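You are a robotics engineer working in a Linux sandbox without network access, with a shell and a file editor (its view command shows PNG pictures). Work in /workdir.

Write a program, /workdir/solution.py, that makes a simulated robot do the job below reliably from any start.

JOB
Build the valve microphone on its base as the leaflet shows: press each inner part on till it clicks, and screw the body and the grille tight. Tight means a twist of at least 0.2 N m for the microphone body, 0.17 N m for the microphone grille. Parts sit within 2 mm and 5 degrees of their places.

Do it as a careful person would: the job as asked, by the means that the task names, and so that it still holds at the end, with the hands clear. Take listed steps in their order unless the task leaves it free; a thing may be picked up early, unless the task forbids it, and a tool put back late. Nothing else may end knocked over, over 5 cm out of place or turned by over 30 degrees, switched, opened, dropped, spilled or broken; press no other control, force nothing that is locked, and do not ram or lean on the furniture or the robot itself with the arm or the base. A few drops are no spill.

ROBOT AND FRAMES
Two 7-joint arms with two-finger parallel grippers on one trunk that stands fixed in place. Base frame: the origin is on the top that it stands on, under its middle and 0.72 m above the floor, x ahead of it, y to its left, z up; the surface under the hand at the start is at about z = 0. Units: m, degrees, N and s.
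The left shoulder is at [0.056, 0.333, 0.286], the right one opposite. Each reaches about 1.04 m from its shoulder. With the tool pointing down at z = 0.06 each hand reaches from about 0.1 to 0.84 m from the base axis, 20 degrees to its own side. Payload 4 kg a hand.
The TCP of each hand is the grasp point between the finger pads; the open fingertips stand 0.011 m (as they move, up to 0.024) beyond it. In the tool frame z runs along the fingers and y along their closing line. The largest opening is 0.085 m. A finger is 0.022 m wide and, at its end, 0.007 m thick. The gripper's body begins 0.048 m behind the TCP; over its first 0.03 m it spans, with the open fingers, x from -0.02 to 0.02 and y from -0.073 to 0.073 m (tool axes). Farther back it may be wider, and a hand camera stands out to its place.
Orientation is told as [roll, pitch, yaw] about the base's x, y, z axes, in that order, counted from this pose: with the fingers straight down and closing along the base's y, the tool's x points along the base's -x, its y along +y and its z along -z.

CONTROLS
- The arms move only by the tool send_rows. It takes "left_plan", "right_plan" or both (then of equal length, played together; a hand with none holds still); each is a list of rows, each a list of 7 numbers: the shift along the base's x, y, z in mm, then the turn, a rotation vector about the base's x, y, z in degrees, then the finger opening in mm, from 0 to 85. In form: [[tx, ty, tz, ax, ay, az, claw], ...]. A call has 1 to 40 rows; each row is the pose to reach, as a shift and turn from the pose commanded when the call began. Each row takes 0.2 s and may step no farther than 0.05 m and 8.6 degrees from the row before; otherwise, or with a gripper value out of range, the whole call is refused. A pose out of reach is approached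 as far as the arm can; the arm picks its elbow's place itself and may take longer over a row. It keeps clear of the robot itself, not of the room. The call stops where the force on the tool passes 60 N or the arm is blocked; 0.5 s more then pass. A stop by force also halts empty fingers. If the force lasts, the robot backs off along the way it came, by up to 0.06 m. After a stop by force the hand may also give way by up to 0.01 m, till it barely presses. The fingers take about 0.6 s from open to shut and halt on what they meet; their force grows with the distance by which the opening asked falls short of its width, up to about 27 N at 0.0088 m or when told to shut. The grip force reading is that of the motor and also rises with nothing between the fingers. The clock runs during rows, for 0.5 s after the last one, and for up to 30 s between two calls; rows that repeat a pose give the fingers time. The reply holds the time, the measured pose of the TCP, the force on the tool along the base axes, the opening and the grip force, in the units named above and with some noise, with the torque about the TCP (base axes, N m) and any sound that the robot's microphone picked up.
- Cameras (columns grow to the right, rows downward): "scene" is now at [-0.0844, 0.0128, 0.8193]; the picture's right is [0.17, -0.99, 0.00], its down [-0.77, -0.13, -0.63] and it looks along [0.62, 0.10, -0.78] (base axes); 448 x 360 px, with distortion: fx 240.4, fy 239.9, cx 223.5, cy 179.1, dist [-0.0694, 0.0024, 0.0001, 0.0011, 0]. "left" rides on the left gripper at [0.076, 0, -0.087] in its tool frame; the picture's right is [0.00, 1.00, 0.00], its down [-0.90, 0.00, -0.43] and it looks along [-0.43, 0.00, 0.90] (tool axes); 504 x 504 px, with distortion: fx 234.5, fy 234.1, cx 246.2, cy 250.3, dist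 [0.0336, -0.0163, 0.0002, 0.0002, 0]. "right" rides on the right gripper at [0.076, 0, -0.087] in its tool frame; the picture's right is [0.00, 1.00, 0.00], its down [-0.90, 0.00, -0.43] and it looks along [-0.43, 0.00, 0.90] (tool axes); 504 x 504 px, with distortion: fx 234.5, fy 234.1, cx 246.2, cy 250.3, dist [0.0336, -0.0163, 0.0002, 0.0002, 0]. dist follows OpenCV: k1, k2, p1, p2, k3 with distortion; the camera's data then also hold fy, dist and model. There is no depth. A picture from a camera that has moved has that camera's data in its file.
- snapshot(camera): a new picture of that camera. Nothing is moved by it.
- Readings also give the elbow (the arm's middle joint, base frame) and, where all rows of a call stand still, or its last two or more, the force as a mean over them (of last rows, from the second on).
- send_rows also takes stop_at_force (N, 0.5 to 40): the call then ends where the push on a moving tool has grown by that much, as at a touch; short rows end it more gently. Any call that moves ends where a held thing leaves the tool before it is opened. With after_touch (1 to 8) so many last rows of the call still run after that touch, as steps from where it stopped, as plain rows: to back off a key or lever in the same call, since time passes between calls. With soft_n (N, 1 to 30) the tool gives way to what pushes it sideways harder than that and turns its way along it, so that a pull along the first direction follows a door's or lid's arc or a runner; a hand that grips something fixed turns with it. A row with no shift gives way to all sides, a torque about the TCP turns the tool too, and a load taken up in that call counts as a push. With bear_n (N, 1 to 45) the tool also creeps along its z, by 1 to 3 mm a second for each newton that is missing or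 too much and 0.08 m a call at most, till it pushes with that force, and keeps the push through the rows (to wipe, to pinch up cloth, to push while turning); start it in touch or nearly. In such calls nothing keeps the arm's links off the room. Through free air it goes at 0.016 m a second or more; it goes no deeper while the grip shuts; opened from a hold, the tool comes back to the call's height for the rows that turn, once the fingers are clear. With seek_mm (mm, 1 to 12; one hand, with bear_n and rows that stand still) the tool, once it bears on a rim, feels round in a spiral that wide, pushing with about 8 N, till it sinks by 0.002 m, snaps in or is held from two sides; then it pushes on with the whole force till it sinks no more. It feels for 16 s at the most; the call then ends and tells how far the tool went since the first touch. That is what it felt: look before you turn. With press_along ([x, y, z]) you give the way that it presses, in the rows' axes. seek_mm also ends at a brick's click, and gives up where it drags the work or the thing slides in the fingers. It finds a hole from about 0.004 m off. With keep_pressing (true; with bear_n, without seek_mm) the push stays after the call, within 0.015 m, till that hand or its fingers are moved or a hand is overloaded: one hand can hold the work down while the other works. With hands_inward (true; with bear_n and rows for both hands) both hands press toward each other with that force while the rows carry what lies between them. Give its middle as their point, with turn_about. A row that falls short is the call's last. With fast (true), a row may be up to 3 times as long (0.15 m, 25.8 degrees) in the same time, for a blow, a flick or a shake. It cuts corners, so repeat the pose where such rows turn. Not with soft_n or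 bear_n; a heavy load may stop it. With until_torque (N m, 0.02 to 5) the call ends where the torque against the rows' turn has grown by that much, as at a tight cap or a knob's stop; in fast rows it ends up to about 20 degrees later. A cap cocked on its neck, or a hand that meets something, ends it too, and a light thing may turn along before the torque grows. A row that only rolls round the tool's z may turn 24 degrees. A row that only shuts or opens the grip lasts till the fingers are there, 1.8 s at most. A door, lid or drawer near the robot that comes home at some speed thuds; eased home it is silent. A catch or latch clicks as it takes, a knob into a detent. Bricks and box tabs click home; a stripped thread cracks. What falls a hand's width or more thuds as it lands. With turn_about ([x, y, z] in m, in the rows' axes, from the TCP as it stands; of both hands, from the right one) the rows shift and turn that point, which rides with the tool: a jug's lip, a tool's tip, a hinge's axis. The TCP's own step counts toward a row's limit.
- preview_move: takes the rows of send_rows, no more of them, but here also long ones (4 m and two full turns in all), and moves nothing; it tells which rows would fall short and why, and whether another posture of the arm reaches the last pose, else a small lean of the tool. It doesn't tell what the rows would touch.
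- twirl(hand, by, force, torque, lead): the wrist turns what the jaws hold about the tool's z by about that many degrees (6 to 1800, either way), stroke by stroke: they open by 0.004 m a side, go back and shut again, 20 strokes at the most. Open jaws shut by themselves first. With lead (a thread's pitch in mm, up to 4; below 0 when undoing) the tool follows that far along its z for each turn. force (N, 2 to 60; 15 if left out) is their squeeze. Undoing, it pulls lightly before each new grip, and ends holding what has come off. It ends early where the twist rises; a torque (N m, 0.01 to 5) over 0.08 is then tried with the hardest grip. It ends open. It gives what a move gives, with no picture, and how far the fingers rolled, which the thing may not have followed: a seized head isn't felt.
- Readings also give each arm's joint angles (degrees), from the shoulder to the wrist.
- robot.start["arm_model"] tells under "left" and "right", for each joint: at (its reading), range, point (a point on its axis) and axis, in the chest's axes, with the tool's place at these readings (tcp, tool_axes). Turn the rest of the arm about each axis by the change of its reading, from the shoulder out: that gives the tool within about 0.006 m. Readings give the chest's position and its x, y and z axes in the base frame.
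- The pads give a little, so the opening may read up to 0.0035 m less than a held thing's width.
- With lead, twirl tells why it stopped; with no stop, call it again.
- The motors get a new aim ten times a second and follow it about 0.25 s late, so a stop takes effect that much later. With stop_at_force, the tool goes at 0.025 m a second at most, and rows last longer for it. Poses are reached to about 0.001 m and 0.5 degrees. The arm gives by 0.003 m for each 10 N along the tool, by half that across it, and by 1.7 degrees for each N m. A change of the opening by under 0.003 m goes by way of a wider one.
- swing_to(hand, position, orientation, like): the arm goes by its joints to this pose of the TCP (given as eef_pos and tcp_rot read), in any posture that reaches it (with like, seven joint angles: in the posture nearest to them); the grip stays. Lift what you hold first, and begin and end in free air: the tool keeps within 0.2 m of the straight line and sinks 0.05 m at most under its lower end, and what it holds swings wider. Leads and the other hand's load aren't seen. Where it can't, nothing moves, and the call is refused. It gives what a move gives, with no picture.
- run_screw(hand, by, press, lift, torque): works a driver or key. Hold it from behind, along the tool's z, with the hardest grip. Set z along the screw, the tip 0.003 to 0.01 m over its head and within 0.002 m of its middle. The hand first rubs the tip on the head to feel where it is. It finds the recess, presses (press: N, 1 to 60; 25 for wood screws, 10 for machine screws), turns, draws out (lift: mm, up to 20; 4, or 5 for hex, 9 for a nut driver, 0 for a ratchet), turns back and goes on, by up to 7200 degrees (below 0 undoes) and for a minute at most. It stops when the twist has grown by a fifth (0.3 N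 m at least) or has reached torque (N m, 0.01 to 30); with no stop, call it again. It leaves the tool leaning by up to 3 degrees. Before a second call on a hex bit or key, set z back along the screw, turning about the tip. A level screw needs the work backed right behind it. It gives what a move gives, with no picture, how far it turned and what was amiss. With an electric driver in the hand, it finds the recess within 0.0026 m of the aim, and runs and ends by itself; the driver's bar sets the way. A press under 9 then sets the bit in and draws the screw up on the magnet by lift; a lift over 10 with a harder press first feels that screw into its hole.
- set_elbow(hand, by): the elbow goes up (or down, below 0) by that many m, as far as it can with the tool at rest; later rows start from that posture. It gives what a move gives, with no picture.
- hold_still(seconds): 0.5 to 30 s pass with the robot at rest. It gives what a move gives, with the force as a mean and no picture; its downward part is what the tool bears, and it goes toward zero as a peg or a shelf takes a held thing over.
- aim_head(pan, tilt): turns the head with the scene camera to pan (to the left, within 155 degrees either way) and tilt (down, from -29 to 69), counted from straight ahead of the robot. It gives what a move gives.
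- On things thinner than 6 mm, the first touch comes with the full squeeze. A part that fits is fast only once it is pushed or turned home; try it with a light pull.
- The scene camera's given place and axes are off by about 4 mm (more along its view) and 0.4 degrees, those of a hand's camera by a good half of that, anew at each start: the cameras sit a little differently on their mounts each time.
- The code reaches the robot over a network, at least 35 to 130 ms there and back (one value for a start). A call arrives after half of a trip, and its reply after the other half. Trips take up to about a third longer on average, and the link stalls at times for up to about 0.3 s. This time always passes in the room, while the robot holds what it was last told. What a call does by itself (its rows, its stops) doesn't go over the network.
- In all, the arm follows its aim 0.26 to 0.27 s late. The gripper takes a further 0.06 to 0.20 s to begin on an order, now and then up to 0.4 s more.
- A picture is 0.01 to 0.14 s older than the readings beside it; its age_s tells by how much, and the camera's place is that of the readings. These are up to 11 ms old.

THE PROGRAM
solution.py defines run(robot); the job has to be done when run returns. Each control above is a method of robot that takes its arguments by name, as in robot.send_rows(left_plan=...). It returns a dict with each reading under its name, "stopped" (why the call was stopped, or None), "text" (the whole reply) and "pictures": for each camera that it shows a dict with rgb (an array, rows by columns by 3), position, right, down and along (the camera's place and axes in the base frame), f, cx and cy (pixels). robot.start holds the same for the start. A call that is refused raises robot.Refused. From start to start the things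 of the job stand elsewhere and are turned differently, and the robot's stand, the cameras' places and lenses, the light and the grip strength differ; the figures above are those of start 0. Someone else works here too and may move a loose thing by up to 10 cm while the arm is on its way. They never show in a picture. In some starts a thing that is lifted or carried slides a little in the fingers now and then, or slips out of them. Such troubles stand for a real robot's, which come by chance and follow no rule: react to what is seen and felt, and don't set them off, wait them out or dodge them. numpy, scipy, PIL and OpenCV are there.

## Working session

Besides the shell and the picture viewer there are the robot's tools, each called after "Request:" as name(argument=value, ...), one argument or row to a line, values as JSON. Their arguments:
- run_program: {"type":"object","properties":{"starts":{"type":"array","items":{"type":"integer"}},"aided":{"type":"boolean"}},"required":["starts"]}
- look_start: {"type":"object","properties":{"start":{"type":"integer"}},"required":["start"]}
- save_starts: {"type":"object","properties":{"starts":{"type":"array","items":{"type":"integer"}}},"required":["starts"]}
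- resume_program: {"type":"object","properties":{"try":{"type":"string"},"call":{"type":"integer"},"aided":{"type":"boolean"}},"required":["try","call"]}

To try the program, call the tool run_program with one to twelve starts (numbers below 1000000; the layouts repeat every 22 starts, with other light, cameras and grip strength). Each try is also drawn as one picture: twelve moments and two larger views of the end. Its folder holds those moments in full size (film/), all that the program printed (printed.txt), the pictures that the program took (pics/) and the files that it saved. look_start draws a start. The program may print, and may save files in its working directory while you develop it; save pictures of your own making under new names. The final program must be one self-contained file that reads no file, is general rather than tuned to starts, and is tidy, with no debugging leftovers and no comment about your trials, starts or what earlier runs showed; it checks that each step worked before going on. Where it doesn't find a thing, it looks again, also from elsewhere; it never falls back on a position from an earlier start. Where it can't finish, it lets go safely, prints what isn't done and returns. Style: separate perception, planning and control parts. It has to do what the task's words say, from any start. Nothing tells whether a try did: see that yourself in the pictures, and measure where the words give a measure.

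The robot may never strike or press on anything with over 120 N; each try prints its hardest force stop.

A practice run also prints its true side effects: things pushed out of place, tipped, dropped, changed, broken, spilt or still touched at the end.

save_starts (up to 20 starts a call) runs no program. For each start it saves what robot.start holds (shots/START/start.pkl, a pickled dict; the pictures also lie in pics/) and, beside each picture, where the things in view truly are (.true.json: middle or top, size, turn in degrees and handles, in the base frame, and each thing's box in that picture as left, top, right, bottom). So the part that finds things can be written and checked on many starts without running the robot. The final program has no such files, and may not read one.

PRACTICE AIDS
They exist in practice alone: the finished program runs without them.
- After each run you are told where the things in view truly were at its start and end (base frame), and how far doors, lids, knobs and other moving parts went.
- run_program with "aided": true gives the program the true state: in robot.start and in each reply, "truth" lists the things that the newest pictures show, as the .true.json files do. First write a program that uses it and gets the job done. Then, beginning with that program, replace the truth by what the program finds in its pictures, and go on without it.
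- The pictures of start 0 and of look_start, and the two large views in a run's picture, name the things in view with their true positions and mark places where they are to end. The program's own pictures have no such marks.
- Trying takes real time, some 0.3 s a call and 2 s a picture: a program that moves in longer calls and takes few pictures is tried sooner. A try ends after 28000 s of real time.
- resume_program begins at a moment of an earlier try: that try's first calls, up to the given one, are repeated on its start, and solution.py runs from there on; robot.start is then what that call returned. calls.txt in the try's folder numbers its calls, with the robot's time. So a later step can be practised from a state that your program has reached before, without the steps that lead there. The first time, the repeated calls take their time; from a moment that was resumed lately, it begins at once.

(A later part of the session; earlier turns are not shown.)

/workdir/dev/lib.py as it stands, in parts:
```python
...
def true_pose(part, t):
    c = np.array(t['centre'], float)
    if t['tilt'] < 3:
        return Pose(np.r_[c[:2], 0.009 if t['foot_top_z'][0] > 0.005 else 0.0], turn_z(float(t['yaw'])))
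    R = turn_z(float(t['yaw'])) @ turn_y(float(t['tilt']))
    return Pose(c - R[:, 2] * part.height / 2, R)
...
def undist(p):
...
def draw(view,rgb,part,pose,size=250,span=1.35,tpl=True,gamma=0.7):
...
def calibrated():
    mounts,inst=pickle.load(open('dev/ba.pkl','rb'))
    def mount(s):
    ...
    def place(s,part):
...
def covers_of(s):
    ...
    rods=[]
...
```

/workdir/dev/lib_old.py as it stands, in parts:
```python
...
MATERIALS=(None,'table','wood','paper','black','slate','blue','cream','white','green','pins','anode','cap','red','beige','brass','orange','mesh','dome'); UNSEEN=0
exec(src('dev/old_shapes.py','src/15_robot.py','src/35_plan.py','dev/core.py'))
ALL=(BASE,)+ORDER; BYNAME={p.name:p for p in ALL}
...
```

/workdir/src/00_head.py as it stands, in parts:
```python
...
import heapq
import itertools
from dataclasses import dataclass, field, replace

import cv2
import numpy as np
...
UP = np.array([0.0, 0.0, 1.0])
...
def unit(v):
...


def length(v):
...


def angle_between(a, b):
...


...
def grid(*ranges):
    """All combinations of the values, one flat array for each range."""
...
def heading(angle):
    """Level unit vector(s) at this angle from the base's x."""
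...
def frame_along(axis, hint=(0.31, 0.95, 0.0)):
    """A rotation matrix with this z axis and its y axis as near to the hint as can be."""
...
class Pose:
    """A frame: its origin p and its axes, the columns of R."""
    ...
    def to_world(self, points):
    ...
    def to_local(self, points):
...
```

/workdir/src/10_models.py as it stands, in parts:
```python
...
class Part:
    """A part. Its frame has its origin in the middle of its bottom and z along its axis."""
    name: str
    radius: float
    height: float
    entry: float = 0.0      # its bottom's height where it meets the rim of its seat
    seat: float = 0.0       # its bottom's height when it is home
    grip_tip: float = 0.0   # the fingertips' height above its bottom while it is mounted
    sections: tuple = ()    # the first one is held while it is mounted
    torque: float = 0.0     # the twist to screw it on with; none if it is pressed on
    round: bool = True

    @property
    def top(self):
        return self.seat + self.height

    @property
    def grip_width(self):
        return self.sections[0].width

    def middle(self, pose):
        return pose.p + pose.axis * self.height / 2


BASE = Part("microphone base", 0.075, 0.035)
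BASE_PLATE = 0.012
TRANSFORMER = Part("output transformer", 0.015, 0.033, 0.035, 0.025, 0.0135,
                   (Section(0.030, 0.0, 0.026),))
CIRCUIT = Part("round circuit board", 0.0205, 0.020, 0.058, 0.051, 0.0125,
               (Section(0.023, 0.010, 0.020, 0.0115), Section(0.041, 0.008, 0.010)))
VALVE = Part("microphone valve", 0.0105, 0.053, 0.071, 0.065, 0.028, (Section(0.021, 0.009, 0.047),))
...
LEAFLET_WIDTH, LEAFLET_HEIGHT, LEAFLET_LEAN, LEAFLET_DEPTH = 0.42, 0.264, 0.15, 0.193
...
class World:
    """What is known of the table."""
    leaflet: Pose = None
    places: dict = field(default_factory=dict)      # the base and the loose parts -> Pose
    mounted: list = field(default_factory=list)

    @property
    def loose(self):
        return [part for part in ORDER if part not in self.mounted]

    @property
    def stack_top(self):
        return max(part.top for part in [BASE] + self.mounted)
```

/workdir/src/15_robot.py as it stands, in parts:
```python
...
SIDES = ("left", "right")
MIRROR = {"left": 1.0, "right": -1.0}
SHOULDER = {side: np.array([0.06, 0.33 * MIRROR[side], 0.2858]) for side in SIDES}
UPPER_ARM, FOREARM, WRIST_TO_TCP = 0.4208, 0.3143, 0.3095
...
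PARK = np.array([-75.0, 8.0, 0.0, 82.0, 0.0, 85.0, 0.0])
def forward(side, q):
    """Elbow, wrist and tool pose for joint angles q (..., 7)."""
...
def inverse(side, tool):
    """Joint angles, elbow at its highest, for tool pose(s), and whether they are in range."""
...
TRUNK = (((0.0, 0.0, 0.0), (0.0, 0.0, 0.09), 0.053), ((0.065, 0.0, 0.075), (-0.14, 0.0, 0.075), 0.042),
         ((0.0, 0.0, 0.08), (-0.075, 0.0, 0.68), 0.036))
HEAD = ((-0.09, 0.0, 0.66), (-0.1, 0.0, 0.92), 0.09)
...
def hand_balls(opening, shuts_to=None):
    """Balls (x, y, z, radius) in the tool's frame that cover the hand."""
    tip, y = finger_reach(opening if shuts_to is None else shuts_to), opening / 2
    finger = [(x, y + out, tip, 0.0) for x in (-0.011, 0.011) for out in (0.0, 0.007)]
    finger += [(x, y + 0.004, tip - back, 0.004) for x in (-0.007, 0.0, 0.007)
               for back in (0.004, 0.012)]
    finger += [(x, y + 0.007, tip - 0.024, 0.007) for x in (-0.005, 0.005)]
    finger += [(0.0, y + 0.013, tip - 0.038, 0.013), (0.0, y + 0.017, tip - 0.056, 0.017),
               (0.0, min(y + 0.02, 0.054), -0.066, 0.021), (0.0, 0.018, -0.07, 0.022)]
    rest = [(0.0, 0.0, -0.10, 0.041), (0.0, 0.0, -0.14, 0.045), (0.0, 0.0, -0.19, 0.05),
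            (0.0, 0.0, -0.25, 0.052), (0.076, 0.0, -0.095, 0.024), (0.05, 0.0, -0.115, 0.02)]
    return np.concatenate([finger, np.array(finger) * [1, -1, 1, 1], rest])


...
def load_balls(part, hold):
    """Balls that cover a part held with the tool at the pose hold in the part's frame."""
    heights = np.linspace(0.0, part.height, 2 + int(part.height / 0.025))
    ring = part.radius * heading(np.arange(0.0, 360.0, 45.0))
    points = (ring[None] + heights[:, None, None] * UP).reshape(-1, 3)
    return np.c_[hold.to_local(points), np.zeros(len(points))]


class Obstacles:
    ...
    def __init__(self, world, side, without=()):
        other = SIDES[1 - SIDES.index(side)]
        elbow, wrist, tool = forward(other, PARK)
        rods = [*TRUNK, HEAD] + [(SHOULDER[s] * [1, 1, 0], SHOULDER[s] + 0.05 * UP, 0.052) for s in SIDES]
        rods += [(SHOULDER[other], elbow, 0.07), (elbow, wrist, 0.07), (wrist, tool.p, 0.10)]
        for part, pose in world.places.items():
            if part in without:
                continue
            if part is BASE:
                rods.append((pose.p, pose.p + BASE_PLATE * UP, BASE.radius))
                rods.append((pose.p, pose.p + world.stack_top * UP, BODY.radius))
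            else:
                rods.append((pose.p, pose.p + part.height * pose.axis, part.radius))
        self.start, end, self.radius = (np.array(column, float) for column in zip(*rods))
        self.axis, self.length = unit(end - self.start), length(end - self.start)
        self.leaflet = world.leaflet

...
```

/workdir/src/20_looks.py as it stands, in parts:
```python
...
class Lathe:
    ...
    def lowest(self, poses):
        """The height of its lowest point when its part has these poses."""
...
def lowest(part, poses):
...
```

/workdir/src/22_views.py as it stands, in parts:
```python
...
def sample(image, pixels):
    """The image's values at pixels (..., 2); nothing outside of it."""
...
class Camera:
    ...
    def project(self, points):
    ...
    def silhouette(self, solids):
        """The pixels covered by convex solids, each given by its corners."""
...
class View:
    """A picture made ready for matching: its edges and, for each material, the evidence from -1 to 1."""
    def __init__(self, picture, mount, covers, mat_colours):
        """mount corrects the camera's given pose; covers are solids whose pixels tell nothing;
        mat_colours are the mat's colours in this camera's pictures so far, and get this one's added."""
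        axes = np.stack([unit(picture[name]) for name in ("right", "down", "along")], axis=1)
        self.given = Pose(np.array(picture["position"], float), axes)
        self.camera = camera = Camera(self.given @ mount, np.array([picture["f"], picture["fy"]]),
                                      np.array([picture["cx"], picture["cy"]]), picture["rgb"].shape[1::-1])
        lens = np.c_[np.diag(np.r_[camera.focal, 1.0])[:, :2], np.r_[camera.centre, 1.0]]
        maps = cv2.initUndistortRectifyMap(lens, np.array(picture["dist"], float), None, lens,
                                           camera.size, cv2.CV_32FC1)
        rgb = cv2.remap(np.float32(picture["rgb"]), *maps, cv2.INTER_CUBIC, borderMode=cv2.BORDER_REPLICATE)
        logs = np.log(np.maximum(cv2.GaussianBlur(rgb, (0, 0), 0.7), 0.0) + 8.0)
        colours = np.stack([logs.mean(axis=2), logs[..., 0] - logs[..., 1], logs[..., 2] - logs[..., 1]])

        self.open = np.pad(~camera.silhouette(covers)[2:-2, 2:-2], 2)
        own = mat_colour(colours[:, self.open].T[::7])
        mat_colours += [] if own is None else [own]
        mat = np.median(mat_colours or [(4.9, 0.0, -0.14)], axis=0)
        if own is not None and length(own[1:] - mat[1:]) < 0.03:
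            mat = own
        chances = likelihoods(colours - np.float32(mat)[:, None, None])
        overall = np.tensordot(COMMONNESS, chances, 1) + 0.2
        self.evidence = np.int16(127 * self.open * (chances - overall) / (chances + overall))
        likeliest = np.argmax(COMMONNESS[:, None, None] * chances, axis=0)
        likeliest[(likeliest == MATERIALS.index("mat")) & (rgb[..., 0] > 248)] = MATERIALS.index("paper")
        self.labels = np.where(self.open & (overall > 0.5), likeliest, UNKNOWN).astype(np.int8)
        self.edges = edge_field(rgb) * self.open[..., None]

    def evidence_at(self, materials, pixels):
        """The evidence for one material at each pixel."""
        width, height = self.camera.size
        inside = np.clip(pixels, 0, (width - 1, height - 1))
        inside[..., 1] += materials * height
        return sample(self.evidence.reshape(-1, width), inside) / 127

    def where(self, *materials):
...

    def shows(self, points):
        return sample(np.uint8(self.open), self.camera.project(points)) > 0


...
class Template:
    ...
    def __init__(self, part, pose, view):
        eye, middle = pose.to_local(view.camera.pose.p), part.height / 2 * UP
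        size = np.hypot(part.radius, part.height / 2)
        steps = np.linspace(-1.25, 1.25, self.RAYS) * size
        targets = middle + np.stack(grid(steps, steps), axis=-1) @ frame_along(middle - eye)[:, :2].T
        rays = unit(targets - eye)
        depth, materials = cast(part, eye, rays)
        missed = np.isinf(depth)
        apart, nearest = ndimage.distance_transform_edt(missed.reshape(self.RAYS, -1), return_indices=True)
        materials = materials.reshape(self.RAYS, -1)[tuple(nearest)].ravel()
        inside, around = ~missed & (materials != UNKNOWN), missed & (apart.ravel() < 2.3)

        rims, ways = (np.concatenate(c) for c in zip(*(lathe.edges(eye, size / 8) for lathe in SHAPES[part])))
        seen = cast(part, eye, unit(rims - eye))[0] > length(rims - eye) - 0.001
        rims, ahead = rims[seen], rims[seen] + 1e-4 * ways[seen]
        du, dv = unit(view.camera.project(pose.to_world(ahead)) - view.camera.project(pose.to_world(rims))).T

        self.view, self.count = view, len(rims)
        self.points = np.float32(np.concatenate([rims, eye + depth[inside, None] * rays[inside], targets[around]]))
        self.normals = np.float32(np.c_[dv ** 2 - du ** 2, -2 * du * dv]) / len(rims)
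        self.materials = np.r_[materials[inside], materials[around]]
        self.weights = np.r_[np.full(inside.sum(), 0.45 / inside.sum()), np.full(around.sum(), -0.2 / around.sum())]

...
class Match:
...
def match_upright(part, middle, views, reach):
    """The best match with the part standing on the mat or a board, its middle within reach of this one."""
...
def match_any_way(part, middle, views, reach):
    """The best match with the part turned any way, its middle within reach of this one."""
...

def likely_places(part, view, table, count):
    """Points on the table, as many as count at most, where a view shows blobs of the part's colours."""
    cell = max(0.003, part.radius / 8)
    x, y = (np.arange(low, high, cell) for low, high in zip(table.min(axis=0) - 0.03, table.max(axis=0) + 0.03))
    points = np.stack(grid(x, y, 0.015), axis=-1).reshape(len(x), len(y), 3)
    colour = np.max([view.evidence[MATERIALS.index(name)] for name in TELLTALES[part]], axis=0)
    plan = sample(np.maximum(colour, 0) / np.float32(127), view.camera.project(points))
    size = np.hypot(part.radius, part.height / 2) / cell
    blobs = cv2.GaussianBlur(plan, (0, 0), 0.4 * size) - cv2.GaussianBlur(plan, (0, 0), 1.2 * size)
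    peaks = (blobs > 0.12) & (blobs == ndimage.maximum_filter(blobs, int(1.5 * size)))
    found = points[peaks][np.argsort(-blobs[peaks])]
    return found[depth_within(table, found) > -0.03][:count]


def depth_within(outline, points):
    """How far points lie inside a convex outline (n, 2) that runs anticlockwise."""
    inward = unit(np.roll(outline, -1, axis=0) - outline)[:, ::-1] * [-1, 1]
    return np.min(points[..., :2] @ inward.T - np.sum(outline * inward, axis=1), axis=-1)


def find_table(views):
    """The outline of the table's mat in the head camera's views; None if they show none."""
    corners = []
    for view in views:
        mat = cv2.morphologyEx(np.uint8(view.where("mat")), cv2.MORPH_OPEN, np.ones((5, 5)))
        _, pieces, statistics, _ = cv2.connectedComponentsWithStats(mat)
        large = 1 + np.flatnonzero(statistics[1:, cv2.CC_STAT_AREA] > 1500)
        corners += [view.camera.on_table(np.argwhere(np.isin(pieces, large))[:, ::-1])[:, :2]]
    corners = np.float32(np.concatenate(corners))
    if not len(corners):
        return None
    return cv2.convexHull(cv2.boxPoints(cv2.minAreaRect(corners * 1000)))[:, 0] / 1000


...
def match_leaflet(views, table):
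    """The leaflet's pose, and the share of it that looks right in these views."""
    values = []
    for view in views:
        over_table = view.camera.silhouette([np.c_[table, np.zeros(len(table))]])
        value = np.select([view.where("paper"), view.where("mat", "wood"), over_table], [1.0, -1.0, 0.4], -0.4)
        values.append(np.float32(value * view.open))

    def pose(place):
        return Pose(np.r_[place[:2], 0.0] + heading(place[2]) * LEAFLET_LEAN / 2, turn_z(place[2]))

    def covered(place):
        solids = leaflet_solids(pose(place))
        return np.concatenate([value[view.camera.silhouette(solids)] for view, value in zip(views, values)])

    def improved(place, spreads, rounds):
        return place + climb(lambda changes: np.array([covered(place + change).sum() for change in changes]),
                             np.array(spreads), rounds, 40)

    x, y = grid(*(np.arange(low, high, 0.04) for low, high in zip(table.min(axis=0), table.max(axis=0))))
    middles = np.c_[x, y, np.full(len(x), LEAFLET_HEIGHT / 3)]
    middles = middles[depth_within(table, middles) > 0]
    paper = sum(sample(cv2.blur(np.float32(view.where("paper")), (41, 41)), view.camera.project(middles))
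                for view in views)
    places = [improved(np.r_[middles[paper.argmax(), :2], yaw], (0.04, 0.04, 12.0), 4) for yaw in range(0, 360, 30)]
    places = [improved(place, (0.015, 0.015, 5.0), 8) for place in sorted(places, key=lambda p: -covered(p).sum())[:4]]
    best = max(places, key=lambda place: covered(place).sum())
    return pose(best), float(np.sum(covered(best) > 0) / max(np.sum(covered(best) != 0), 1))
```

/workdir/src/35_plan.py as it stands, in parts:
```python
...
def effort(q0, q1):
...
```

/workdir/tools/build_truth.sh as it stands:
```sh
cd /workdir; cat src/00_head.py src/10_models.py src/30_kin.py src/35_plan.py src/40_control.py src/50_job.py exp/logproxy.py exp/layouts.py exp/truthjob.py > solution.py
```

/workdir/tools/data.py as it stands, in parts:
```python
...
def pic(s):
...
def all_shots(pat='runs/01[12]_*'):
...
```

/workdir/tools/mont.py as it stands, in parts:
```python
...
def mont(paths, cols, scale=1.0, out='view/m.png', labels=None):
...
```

View /workdir/view/m.png

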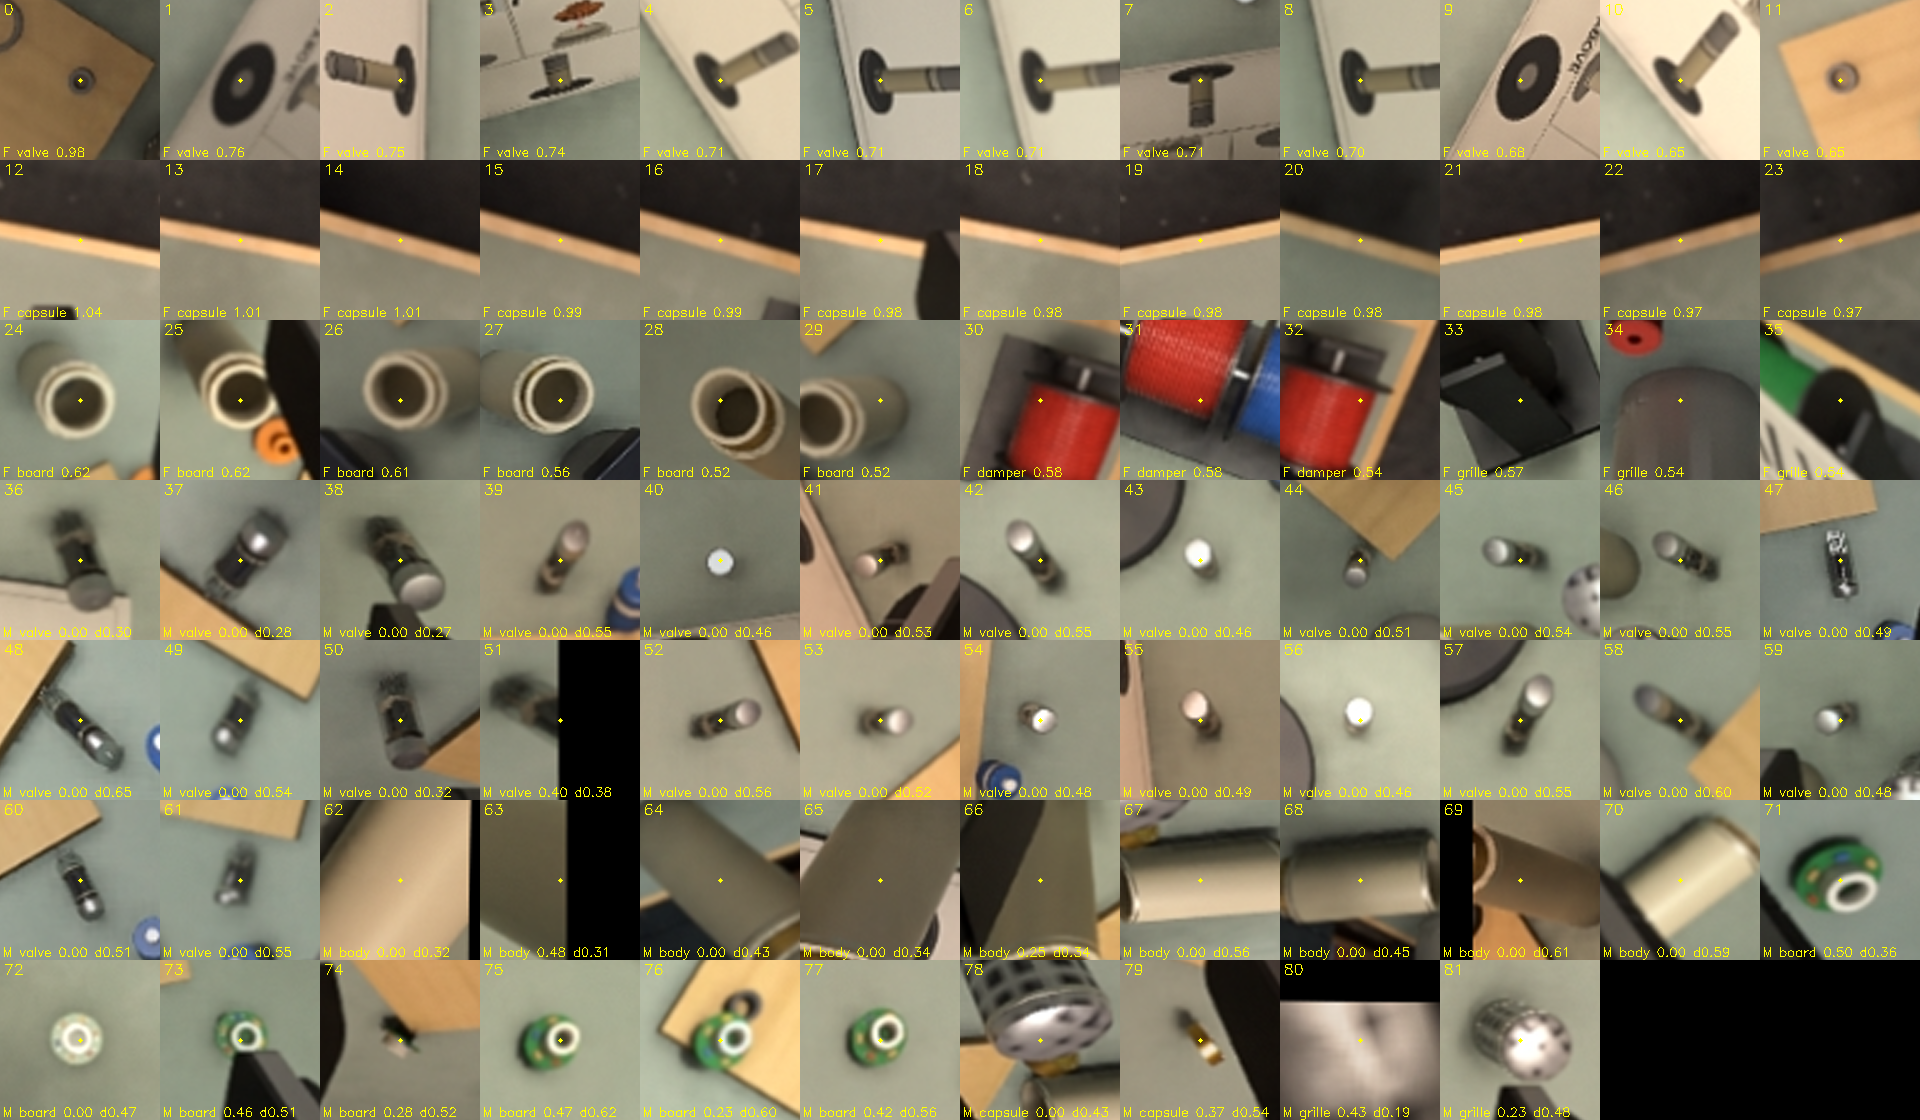

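```bash
cd /workdir && python3 - <<'E'
p='src/00_head.py'; s=open(p).read()
s=s.replace("import itertools\nfrom dataclasses import dataclass, field, replace\n","import itertools\nfrom collections import deque\nfrom dataclasses import dataclass, field\n")
open(p,'w').write(s)

p='src/10_models.py'; s=open(p).read()
s=s.replace('''        return pose.p + pose.axis * self.height / 2
''','''        return pose.p + pose.axis * self.height / 2

    def hull(self, pose):
        """Points all over the cylinder that holds it."""
        heights = np.linspace(0.0, self.height, 2 + int(self.height / 0.025))
        ring = self.radius * heading(np.arange(0.0, 360.0, 45.0))
        return pose.to_world((ring + heights[:, None, None] * UP).reshape(-1, 3))
''')
s=s.replace('''    leaflet: Pose = None
''','''    table: np.ndarray = None                        # the corners of its mat, anticlockwise
    leaflet: Pose = None
''')
s=s.replace('''    @property
    def stack_top(self):''','''    @property
    def missing(self):
        return [part for part in [BASE] + self.loose if part not in self.places]

    @property
    def stack_top(self):''')
open(p,'w').write(s)

p='src/15_robot.py'; s=open(p).read()
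s=s.replace('''    heights = np.linspace(0.0, part.height, 2 + int(part.height / 0.025))
    ring = part.radius * heading(np.arange(0.0, 360.0, 45.0))
    points = (ring[None] + heights[:, None, None] * UP).reshape(-1, 3)
    return np.c_[hold.to_local(points), np.zeros(len(points))]
''','''    points = part.hull(hold.inverse())
    return np.c_[points, np.zeros(len(points))]


def robot_rods(parked):
    """(start, end, radius) of the trunk, the shoulders' posts and the arms that are parked."""
    rods = [*TRUNK] + [(SHOULDER[side] * [1, 1, 0], SHOULDER[side] + 0.05 * UP, 0.052) for side in SIDES]
    for side in parked:
        elbow, wrist, tool = forward(side, PARK)
        rods += [(SHOULDER[side], elbow, 0.07), (elbow, wrist, 0.07), (wrist, tool.p, 0.10)]
    return rods
''')
s=s.replace('''        other = SIDES[1 - SIDES.index(side)]
        elbow, wrist, tool = forward(other, PARK)
        rods = [*TRUNK, HEAD] + [(SHOULDER[s] * [1, 1, 0], SHOULDER[s] + 0.05 * UP, 0.052) for s in SIDES]
        rods += [(SHOULDER[other], elbow, 0.07), (elbow, wrist, 0.07), (wrist, tool.p, 0.10)]
''','''        rods = robot_rods([OTHER[side]]) + [HEAD]
''')
s=s.replace('''MIRROR = {"left": 1.0, "right": -1.0}
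''','''OTHER = {"left": "right", "right": "left"}
MIRROR = {"left": 1.0, "right": -1.0}
''')
s=s.replace('''(0.0, min(y + 0.02, 0.054), -0.066, 0.021), (0.0, 0.018, -0.07, 0.022)]
''','''(0.0, min(y + 0.02, 0.054), -0.066, 0.021), (0.0, 0.018, -0.07, 0.022)]
    finger += [(x, 0.018, -0.044, 0.013) for x in (-0.008, 0.008)]
''')
open(p,'w').write(s)

p='src/35_plan.py'; s=open(p).read()
s=s.replace('''        other = SIDES[1 - SIDES.index(side)]
        return effort(now[side], q) + effort(now[other], PARK)''','''        return effort(now[side], q) + effort(now[OTHER[side]], PARK)''')
open(p,'w').write(s)

p='src/22_views.py'; s=open(p).read()
s=s.replace('''        self.evidence = np.int16(127 * self.open * (chances - overall) / (chances + overall))
''','''        self.evidence = np.uint8(128.5 + 127 * self.open * (chances - overall) / (chances + overall))
''')
s=s.replace('''        return sample(self.evidence.reshape(-1, width), inside) / 127
''','''        return (sample(self.evidence.reshape(-1, width), inside) - np.float32(128)) / 127
''')
s=s.replace('''    def shows(self, points):
        return sample(np.uint8(self.open), self.camera.project(points)) > 0
''','''    def at(self, mask, points):
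        """A mask of this view at the pixels that show these points."""
        return sample(np.uint8(mask), self.camera.project(points)) > 0
''')
s=s.replace('''        self.normals = np.float32(np.c_[dv ** 2 - du ** 2, -2 * du * dv]) / len(rims)
''','''        self.normals = np.float32(normals * weights[:, None] / weights.sum())
''')
s=s.replace('''
        self.view, self.count = view, len(rims)
''','''        normals = np.c_[dv ** 2 - du ** 2, -2 * du * dv]
        weights = 1 / (np.mean(np.maximum(normals @ normals.T, 0) ** 2, axis=1) + 0.1)      # rare directions count more

        self.view, self.count = view, len(rims)
''')
i=s.index("def likely_places"); j=s.index("def depth_within")
s=s[:i]+'''def best_match(part, middle, views, reach, good_enough=np.inf):
    """The best match near a point: an upright one, unless the part clearly leans or lies."""
    upright = match_upright(part, middle, views, reach)
    if part is BASE or upright.score >= good_enough:
        return upright
    turned = match_any_way(part, middle, views, reach)
    return turned if turned.pose.tilt > 5 and turned.score > upright.score + 0.04 else upright


def likely_places(part, view, table, hidden):
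    """Points over the table where a view shows blobs of the part's size and colours, the best first."""
    cell = max(0.003, part.radius / 8)
    x, y = (np.arange(low, high, cell) for low, high in zip(table.min(axis=0), table.max(axis=0)))
    points = np.stack(grid(x, y, part.height / 2), axis=-1).reshape(len(x), len(y), 3)
    colour = np.max([view.evidence[MATERIALS.index(name)] for name in TELLTALES[part]], axis=0)
    thing = view.open & view.camera.silhouette([table_points(table)]) & ~view.where("mat", "wood", "slate")
    value = (0.6 * np.maximum(colour / 127 - 1, 0) + 0.5 * thing) * ~hidden
    plan = sample(np.float32(value), view.camera.project(points))
    size = np.sqrt(part.radius * np.hypot(part.radius, part.height / 2)) / cell
    blobs = cv2.GaussianBlur(plan, (0, 0), 0.5 * size) - cv2.GaussianBlur(plan, (0, 0), 1.5 * size)
    peaks = (blobs > 0.16) & (blobs == ndimage.maximum_filter(blobs, int(2 * size)))
    found = points[peaks][np.argsort(-blobs[peaks])]
    return found[depth_within(table, found) > 0.0]


'''+s[j:]
s=s.replace('''def find_table(views):''','''def table_points(table, spacing=0.05):
    """Points all over the table's mat, its corners among them."""
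    along, across = table[1] - table[0], table[3] - table[0]
    a, b = grid(*(np.linspace(0.0, 1.0, 2 + int(length(side) / spacing)) for side in (along, across)))
    return np.c_[table[0] + a[:, None] * along + b[:, None] * across, np.zeros(len(a))]


def find_table(views):''')
s=s.replace("view.camera.silhouette([np.c_[table, np.zeros(len(table))]])","view.camera.silhouette([table_points(table)])")
s=s.replace('''    x, y = grid(*(np.arange(low, high, 0.04) for low, high in zip(table.min(axis=0), table.max(axis=0))))
    middles = np.c_[x, y, np.full(len(x), LEAFLET_HEIGHT / 3)]
    middles = middles[depth_within(table, middles) > 0]
''','''    middles = table_points(table, 0.04) + LEAFLET_HEIGHT / 3 * UP
''')
s=s.replace('''    return cv2.convexHull(cv2.boxPoints(cv2.minAreaRect(corners * 1000)))[:, 0] / 1000
''','''    return np.float64(cv2.convexHull(cv2.boxPoints(cv2.minAreaRect(corners * 1000)))[:, 0]) / 1000
''')
open(p,'w').write(s)
E
cat > dev/t11.py <<'E'
# any-way fits on close views: tilted, lying and upright parts
exec(open('/workdir/dev/lib.py').read())
mount,place=calibrated(); S=all_shots(); groups={}
for s in S:
    if s['tag'].startswith(('look','pre')) and 'base' not in s['tag']:
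        part=BYNAME[s['tag'].split(' ',1)[1]]; t=s['all_truth'][part.name]
        groups.setdefault((s['run'],part.name,tuple(np.round(t['centre'],2))),[]).append(s)
ims=[]; half=int(sys.argv[1]); rng=np.random.default_rng(1)
for n,((run,name,c),L) in enumerate(groups.items()):
    part=BYNAME[name]; t=L[0]['all_truth'][name]; tp=true_pose(part,t)
    if len(L)<2 or (t['tilt']>=2)!=bool(half): continue
    V=[View(pic(s),mount(s),covers_of(s),[]) for s in L[:3]]; c=np.array(t['centre'])
    t0=time.time(); g=c+rng.normal(size=3)*0.003; u=match_upright(part,g,V[:2],0.006); a=match_any_way(part,g,V[:2],0.006); dt=time.time()-t0
    line='%s %-11s tilt %2d | up %s z%.0f err%s | any %s tilt %.1f err%s low %.1f  %.1fs'%(run.split('start')[1],name.split()[-1],t['tilt'],u.scores,(u.pose.p[2]-tp.p[2])*1000,((part.middle(u.pose)-c)[:2]*1000).round(1),a.scores,a.pose.tilt,((part.middle(a.pose)-c)*1000).round(1),lowest(part,a.pose)*1000,dt)
    if half:
        a1=match_any_way(part,g,V[:1],0.006); a3=match_any_way(part,g,V,0.006); line+=' | 1v %.2f %.0f | 3v %s d%.1f'%(a1.score,angle_between(a1.pose.axis,a3.pose.axis),a3.scores,angle_between(a.pose.axis,a3.pose.axis))
        ims+=[draw(v,undist(pic(s)),part,a3.pose,200) for v,s in zip(V,L)]+[np.zeros((200,200,3),np.uint8)]*(3-len(V))
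    print(line,flush=True)
if half: mont(ims,9,1.0,'view/m.png')
E
(python3 dev/t11.py 0 > dev/t11_0.txt & python3 dev/t11.py 1; wait); python3 - <<'E'
import re,collections,numpy as np
D=collections.defaultdict(list)
for l in open('/workdir/dev/t11_0.txt'):
    f=lambda t:np.array(t.split(),float)
    m=re.search(r'^\d+ (\S+).*up \[(.*?)\] z(\S+) err\[(.*?)\] \| any \[(.*?)\] tilt (\S+) err\[(.*?)\] low (\S+) +(\S+)s',l)
    u,a=f(m[2]),f(m[5]); D[m[1]].append((u.min(),a.mean()-u.mean(),float(m[6]),np.hypot(*f(m[4])),abs(float(m[3])),float(m[9])))
    if (a.mean()-u.mean()>0.03 and float(m[6])>4) or abs(float(m[3]))>2 or u.min()<0.55: print(l.strip())
for k,v in D.items():
    v=np.array(v); print(k,len(v),'min score',v[:,0].min().round(2),'gain',np.percentile(v[:,1],[0,50,100]).round(2),'tilt',np.percentile(v[:,2],[50,90,100]).round(1),'err',np.percentile(v[:,3],[50,100]).round(1),'t',v[:,5].mean().round(1))
E
```

```text
68 damper      tilt 19 | up [0.65 0.87] z-5 err[-1.8 -1.2] | any [1.09 1.23] tilt 18.6 err[-0.6  0.   0. ] low 0.3  2.1s | 1v 1.09 2 | 3v [1.07 1.22 1.3 ] d1.7
69 transformer tilt 90 | up [0.44 0.45] z-15 err[-1.4 -5.2] | any [0.71 0.73] tilt 96.3 err[-0.2  1.  -0.2] low -0.9  1.4s | 1v 0.73 4 | 3v [0.7  0.73 0.97] d1.7
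70 transformer tilt 22 | up [0.61 0.66] z-5 err[ 0.7 -2.5] | any [0.79 0.74] tilt 155.5 err[-1.5  1.4 -4.4] low -0.7  1.5s | 1v 0.89 3 | 3v [0.88 0.83 0.85] d173.4
70 board       tilt 35 | up [0.53 0.61] z-6 err[-1.5  1.4] | any [1.03 1.1 ] tilt 32.9 err[ 0.  -0.1 -0.8] low -0.1  1.6s | 1v 1.02 1 | 3v [1.02 1.1  0.86] d0.3
71 mount       tilt 18 | up [0.7  0.82] z4 err[ 0.1 -0.9] | any [1.16 1.21] tilt 18.3 err[ 0.1 -0.8  0. ] low -0.4  1.7s | 1v 1.17 1 | 3v [1.16 1.2  1.18] d0.2
73 body        tilt 90 | up [0.4  0.11] z-26 err[35.2 -2.9] | any [0.97 1.16] tilt 90.5 err[-0.4 -0.2 -0.5] low -1.0  1.2s | 1v 1.02 0 | 3v [0.97 1.15 1.12] d0.2
75 valve       tilt 90 | up [0.17 0.06] z-10 err[-20.4   3.9] | any [0.52 0.31] tilt 78.8 err[-0.   0.6  0.5] low -1.0  1.0s | 1v 0.55 126 | 3v [0.46 0.35 0.48] d12.9
79 mount       tilt 19 | up [0.72 0.88] z-5 err[-1.1 -0.6] | any [1.13 1.03] tilt 18.1 err[ 0.3 -0.8  0.1] low -0.3  1.4s | 1v 1.13 0 | 3v [1.13 1.03 1.09] d0.5
82 transformer tilt 90 | up [0.53 0.52] z-15 err[ 4.2 -2.6] | any [0.95 0.76] tilt 100.0 err[0.1 0.1 0.2] low -1.0  1.2s | 1v 1.09 53 | 3v [0.97 0.74 0.65] d1.3
83 body        tilt 90 | up [0.14 0.19] z-17 err[-11.9  -5. ] | any [1.15 1.  ] tilt 90.6 err[-0.5  0.9 -0.1] low -0.6  1.4s | 1v 1.15 0 | 3v [1.13 1.   1.05] d0.4
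83 mount       tilt 31 | up [0.67 0.69] z1 err[-0.1 -1.1] | any [1.01 0.99] tilt 29.9 err[ 0.3  0.2 -0.2] low -1.0  1.3s | 1v 1.02 1 | 3v [1.01 0.98 1.13] d0.3
84 mount       tilt 17 | up [0.71 0.89] z-5 err[-0.7  1.5] | any [1.11 1.15] tilt 16.4 err[-0.6 -0.  -0.8] low -0.8  1.3s | 1v 1.11 1 | 3v [1.11 1.14 1.09] d0.4
84 board       tilt 31 | up [0.44 0.48] z-5 err[ 2.2 -6.1] | any [1.01 1.01] tilt 29.8 err[ 0.7 -0.3 -0.6] low 9.3  1.3s | 1v 1.05 1 | 3v [1.01 1.01] d0.0
84 board       tilt 27 | up [0.54 0.74] z-4 err[0.4 0. ] | any [1.11 1.14] tilt 26.5 err[-0.2  0.1  0.4] low 9.4  1.4s | 1v 1.13 0 | 3v [1.11 1.14] d0.0
86 transformer tilt 20 | up [0.68 0.69] z5 err[-3.2  1.1] | any [1.   1.09] tilt 19.0 err[ 0.1  0.4 -0.1] low -0.6  1.4s | 1v 1.13 147 | 3v [0.99 1.07 1.02] d0.4
86 body        tilt 90 | up [0.01 0.16] z-26 err[ -1.8 -31.3] | any [1.09 1.09] tilt 89.9 err[ 0.  -0.4 -0.1] low -0.2  1.4s | 1v 1.08 1 | 3v [1.09 1.09 1.04] d0.1
72 valve       tilt  0 | up [0.7  0.62] z-0 err[-0.1  0.4] | any [0.83 0.7 ] tilt 4.3 err[ 0.6  1.  -0. ] low 0.1  1.0s
76 valve       tilt  0 | up [0.69 0.66] z-0 err[2.2 0.4] | any [0.78 0.72] tilt 4.8 err[-0.  -0.8  0. ] low 0.1  1.1s
77 transformer tilt  0 | up [0.87 0.97] z-0 err[-0.8  0.1] | any [0.78 1.14] tilt 155.4 err[-7.4  1.2 -9.1] low 0.6  1.2s
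77 capsule     tilt  0 | up [1.07 1.22] z-0 err[ 0.2 -0.3] | any [1.14 1.22] tilt 12.7 err[-1.2  0.6 -0.1] low -0.8  2.4s
68 valve       tilt  0 | up [0.74 0.58] z-0 err[-0.6 -0.2] | any [0.64 0.97] tilt 31.1 err[-11.4  -1.9   0.9] low 1.8  1.4s
68 capsule     tilt  0 | up [1.02 1.2 ] z-0 err[0.2 0.2] | any [1.11 1.2 ] tilt 16.6 err[-1.1 -1.2  0.3] low -0.4  2.8s
70 valve       tilt  0 | up [0.73 0.51] z-0 err[-0.1  0. ] | any [0.79 0.6 ] tilt 3.3 err[1.4 0.4 0.7] low 0.9  1.7s
70 capsule     tilt  0 | up [1.12 1.22] z-0 err[ 0.3 -0.2] | any [1.17 1.24] tilt 12.5 err[-1.3  0.6 -0.2] low -1.0  3.5s
73 valve       tilt  0 | up [0.61 0.54] z-0 err[0.1 0.9] | any [0.68 0.64] tilt 4.6 err[1.  0.4 0.2] low 0.2  1.5s
82 capsule     tilt  0 | up [0.74 1.11] z-0 err[-0.4  0.1] | any [0.86 1.14] tilt 48.3 err[-4.3 -4.2  1.2] low 4.8  2.4s
transformer 14 min score 0.87 gain [0.   0.01 0.06] tilt [  1.2   2.7 155.4] err [0.5 0.8] t 1.5
board 14 min score 0.82 gain [0.   0.01 0.01] tilt [1.2 1.8 2.2] err [0.4 0.8] t 1.6
valve 15 min score 0.51 gain [0.04 0.07 0.15] tilt [ 3.3  4.7 31.1] err [0.8 2.2] t 1.3
damper 14 min score 1.03 gain [0.   0.01 0.03] tilt [0.8 1.6 2.1] err [0.5 0.8] t 1.6
body 10 min score 1.0 gain [0.   0.01 0.01] tilt [0.1 0.2 0.3] err [0.3 0.6] t 1.4
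mount 9 min score 0.89 gain [0.   0.   0.01] tilt [0.4 0.7 0.8] err [0.4 0.7] t 1.6
capsule 9 min score 0.74 gain [-0.02  0.03  0.07] tilt [12.5 27.7 48.3] err [0.4 0.6] t 3.0
grille 10 min score 0.66 gain [0.   0.01 0.02] tilt [0.2 0.4 0.5] err [0.3 0.6] t 1.3
```

View /workdir/view/m.png

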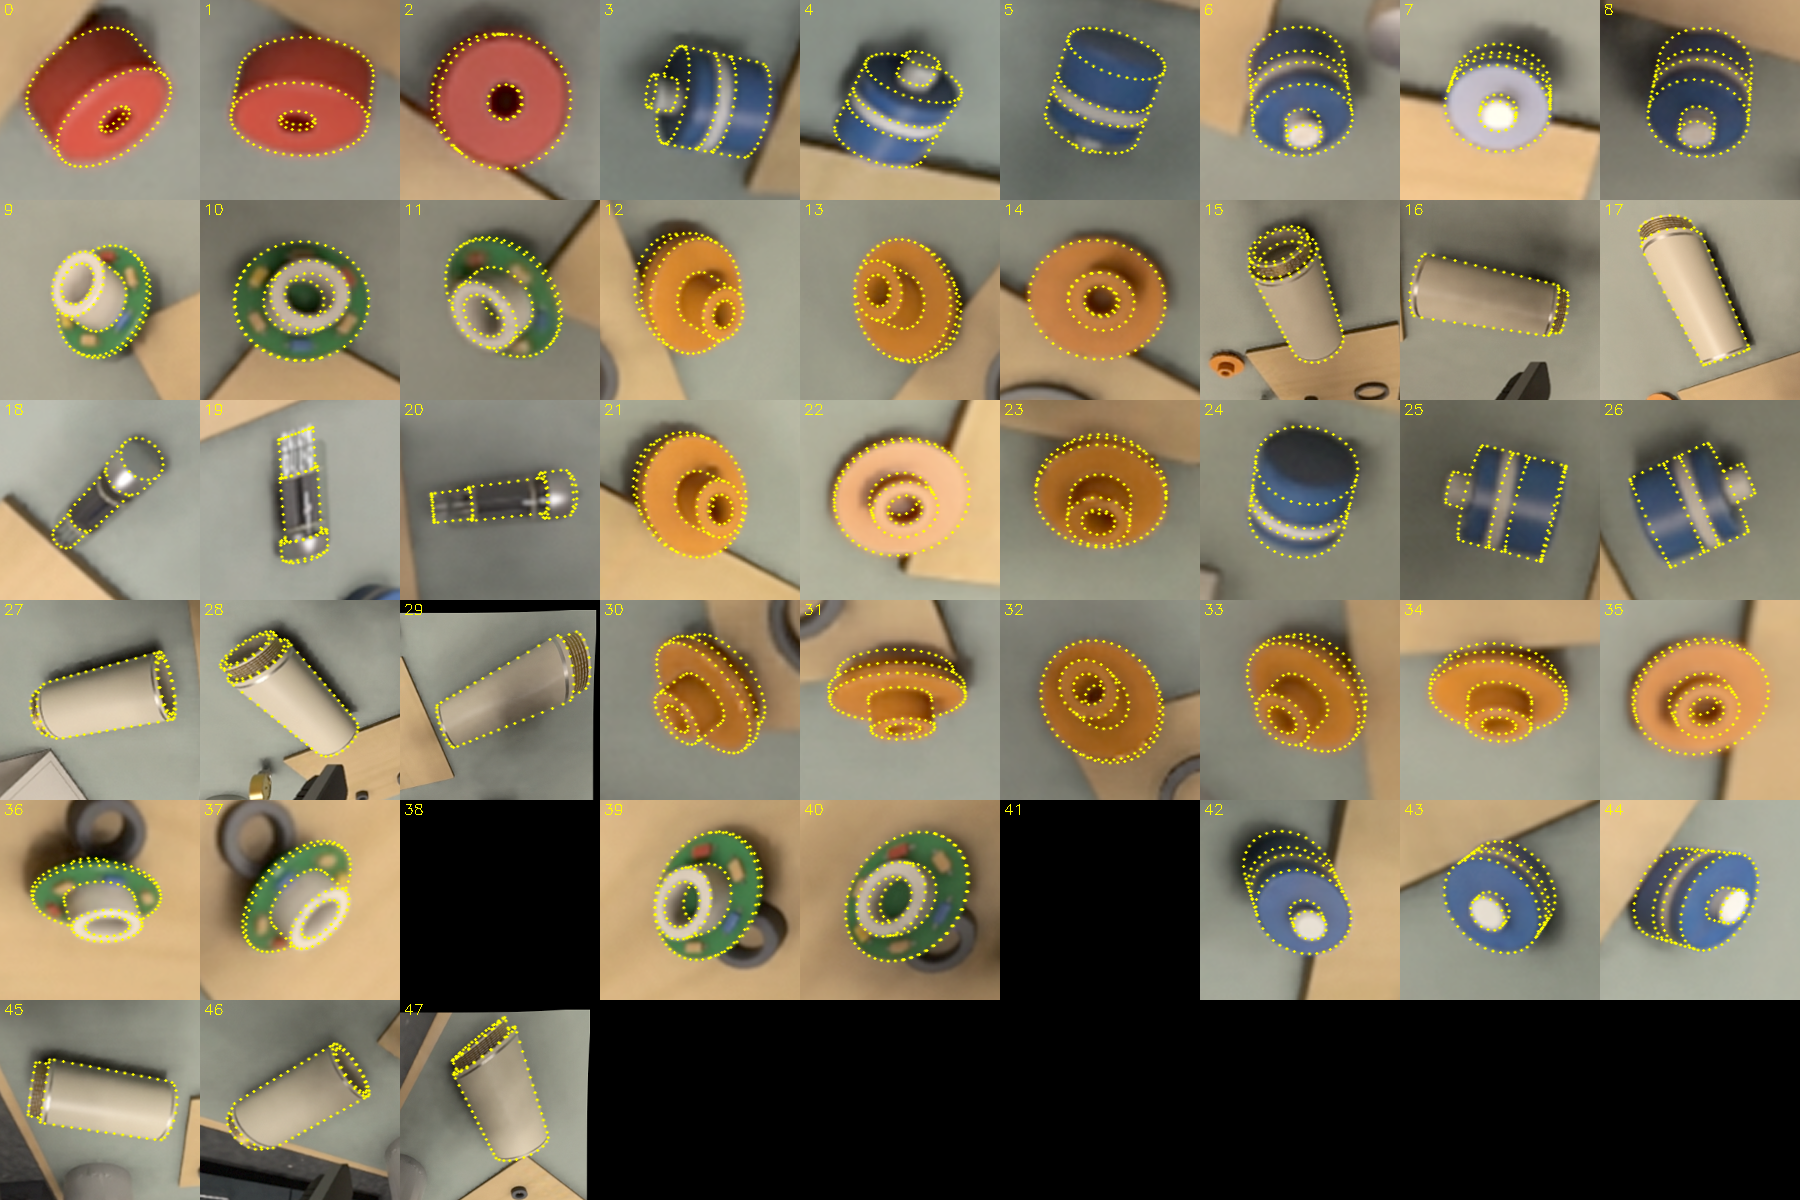

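```bash
cd /workdir && cat > dev/t12.py <<'E'
exec(open('/workdir/dev/lib.py').read())
mount,place=calibrated(); S=all_shots(); ims=[]
def rect(s,part,pose,mm=5,w=36,h=66):
    # the picture resampled on the plane through the axis that faces the camera
    p=pic(s); v=View(p,mount(s),covers_of(s),[]); eye=v.camera.pose.p
    side=unit(np.cross(pose.axis,eye-pose.p)); a,b=np.meshgrid(np.arange(-w/2,w/2,1/mm)/1000,(h-7-np.arange(0,h,1/mm))/1000)
    im=sample(np.ascontiguousarray(undist(p)[:,:,::-1]),v.camera.project(pose.p+a[...,None]*side+b[...,None]*pose.axis))
    im=(255*(im/255.)**0.75).astype(np.uint8)
    for z in range(0,56,5): cv2.line(im,(0,(h-7-z)*mm),(8 if z%10 else 16,(h-7-z)*mm),(0,255,255))
    for x in (-10,-5,0,5,10): cv2.line(im,(int((w/2+x)*mm),0),(int((w/2+x)*mm),8),(0,255,255))
    cv2.putText(im,'%d %.0f'%(s['start'],angle_between(eye-part.middle(pose),pose.axis)),(20,h*mm-4),0,0.5,(0,255,255),1); return im
L=[s for s in S if s['tag'] in('look microphone valve','pre microphone valve')]
for s in L:
    t=s['all_truth'][VALVE.name]
    if t['tilt']>3: continue
    if len(ims)<17: ims.append(rect(s,VALVE,true_pose(VALVE,t)))
for part in (VALVE,TRANSFORMER):
  for run in sorted(set(s['run'] for s in S)):
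    L=[s for s in S if s['run']==run and s['tag']=='look '+part.name and s['all_truth'][part.name]['tilt']>80]
    if not L: continue
    t=L[0]['all_truth'][part.name]; print(t); V=[View(pic(s),mount(s),covers_of(s),[]) for s in L]; c=np.array(t['centre'])
    a=match_any_way(part,c,V,0.005).pose; ax=unit(a.axis*[1,1,0]); pose=Pose(c-ax*part.height/2,frame_along(ax)); print(np.degrees(np.arctan2(ax[1],ax[0])))
    ims+=[rect(s,part,pose) for s in L]
mont(ims,10,1.0,'view/m.png')
E
python3 dev/t12.py
```

```text
{'name': 'microphone valve', 'centre': [0.724, 0.089, 0.01], 'size': [0.021, 0.021, 0.053], 'yaw': -92.0, 'tilt': 90, 'foot_top_z': [-0.004, 0.025]}
179.69326488074836
{'name': 'output transformer', 'centre': [0.184, 0.501, 0.015], 'size': [0.03, 0.03, 0.033], 'yaw': -5.0, 'tilt': 90, 'foot_top_z': [-0.003, 0.032]}
86.90905976111252
{'name': 'output transformer', 'centre': [0.157, -0.081, 0.015], 'size': [0.03, 0.03, 0.033], 'yaw': -140.0, 'tilt': 90, 'foot_top_z': [-0.006, 0.036]}
131.19746294344952
```

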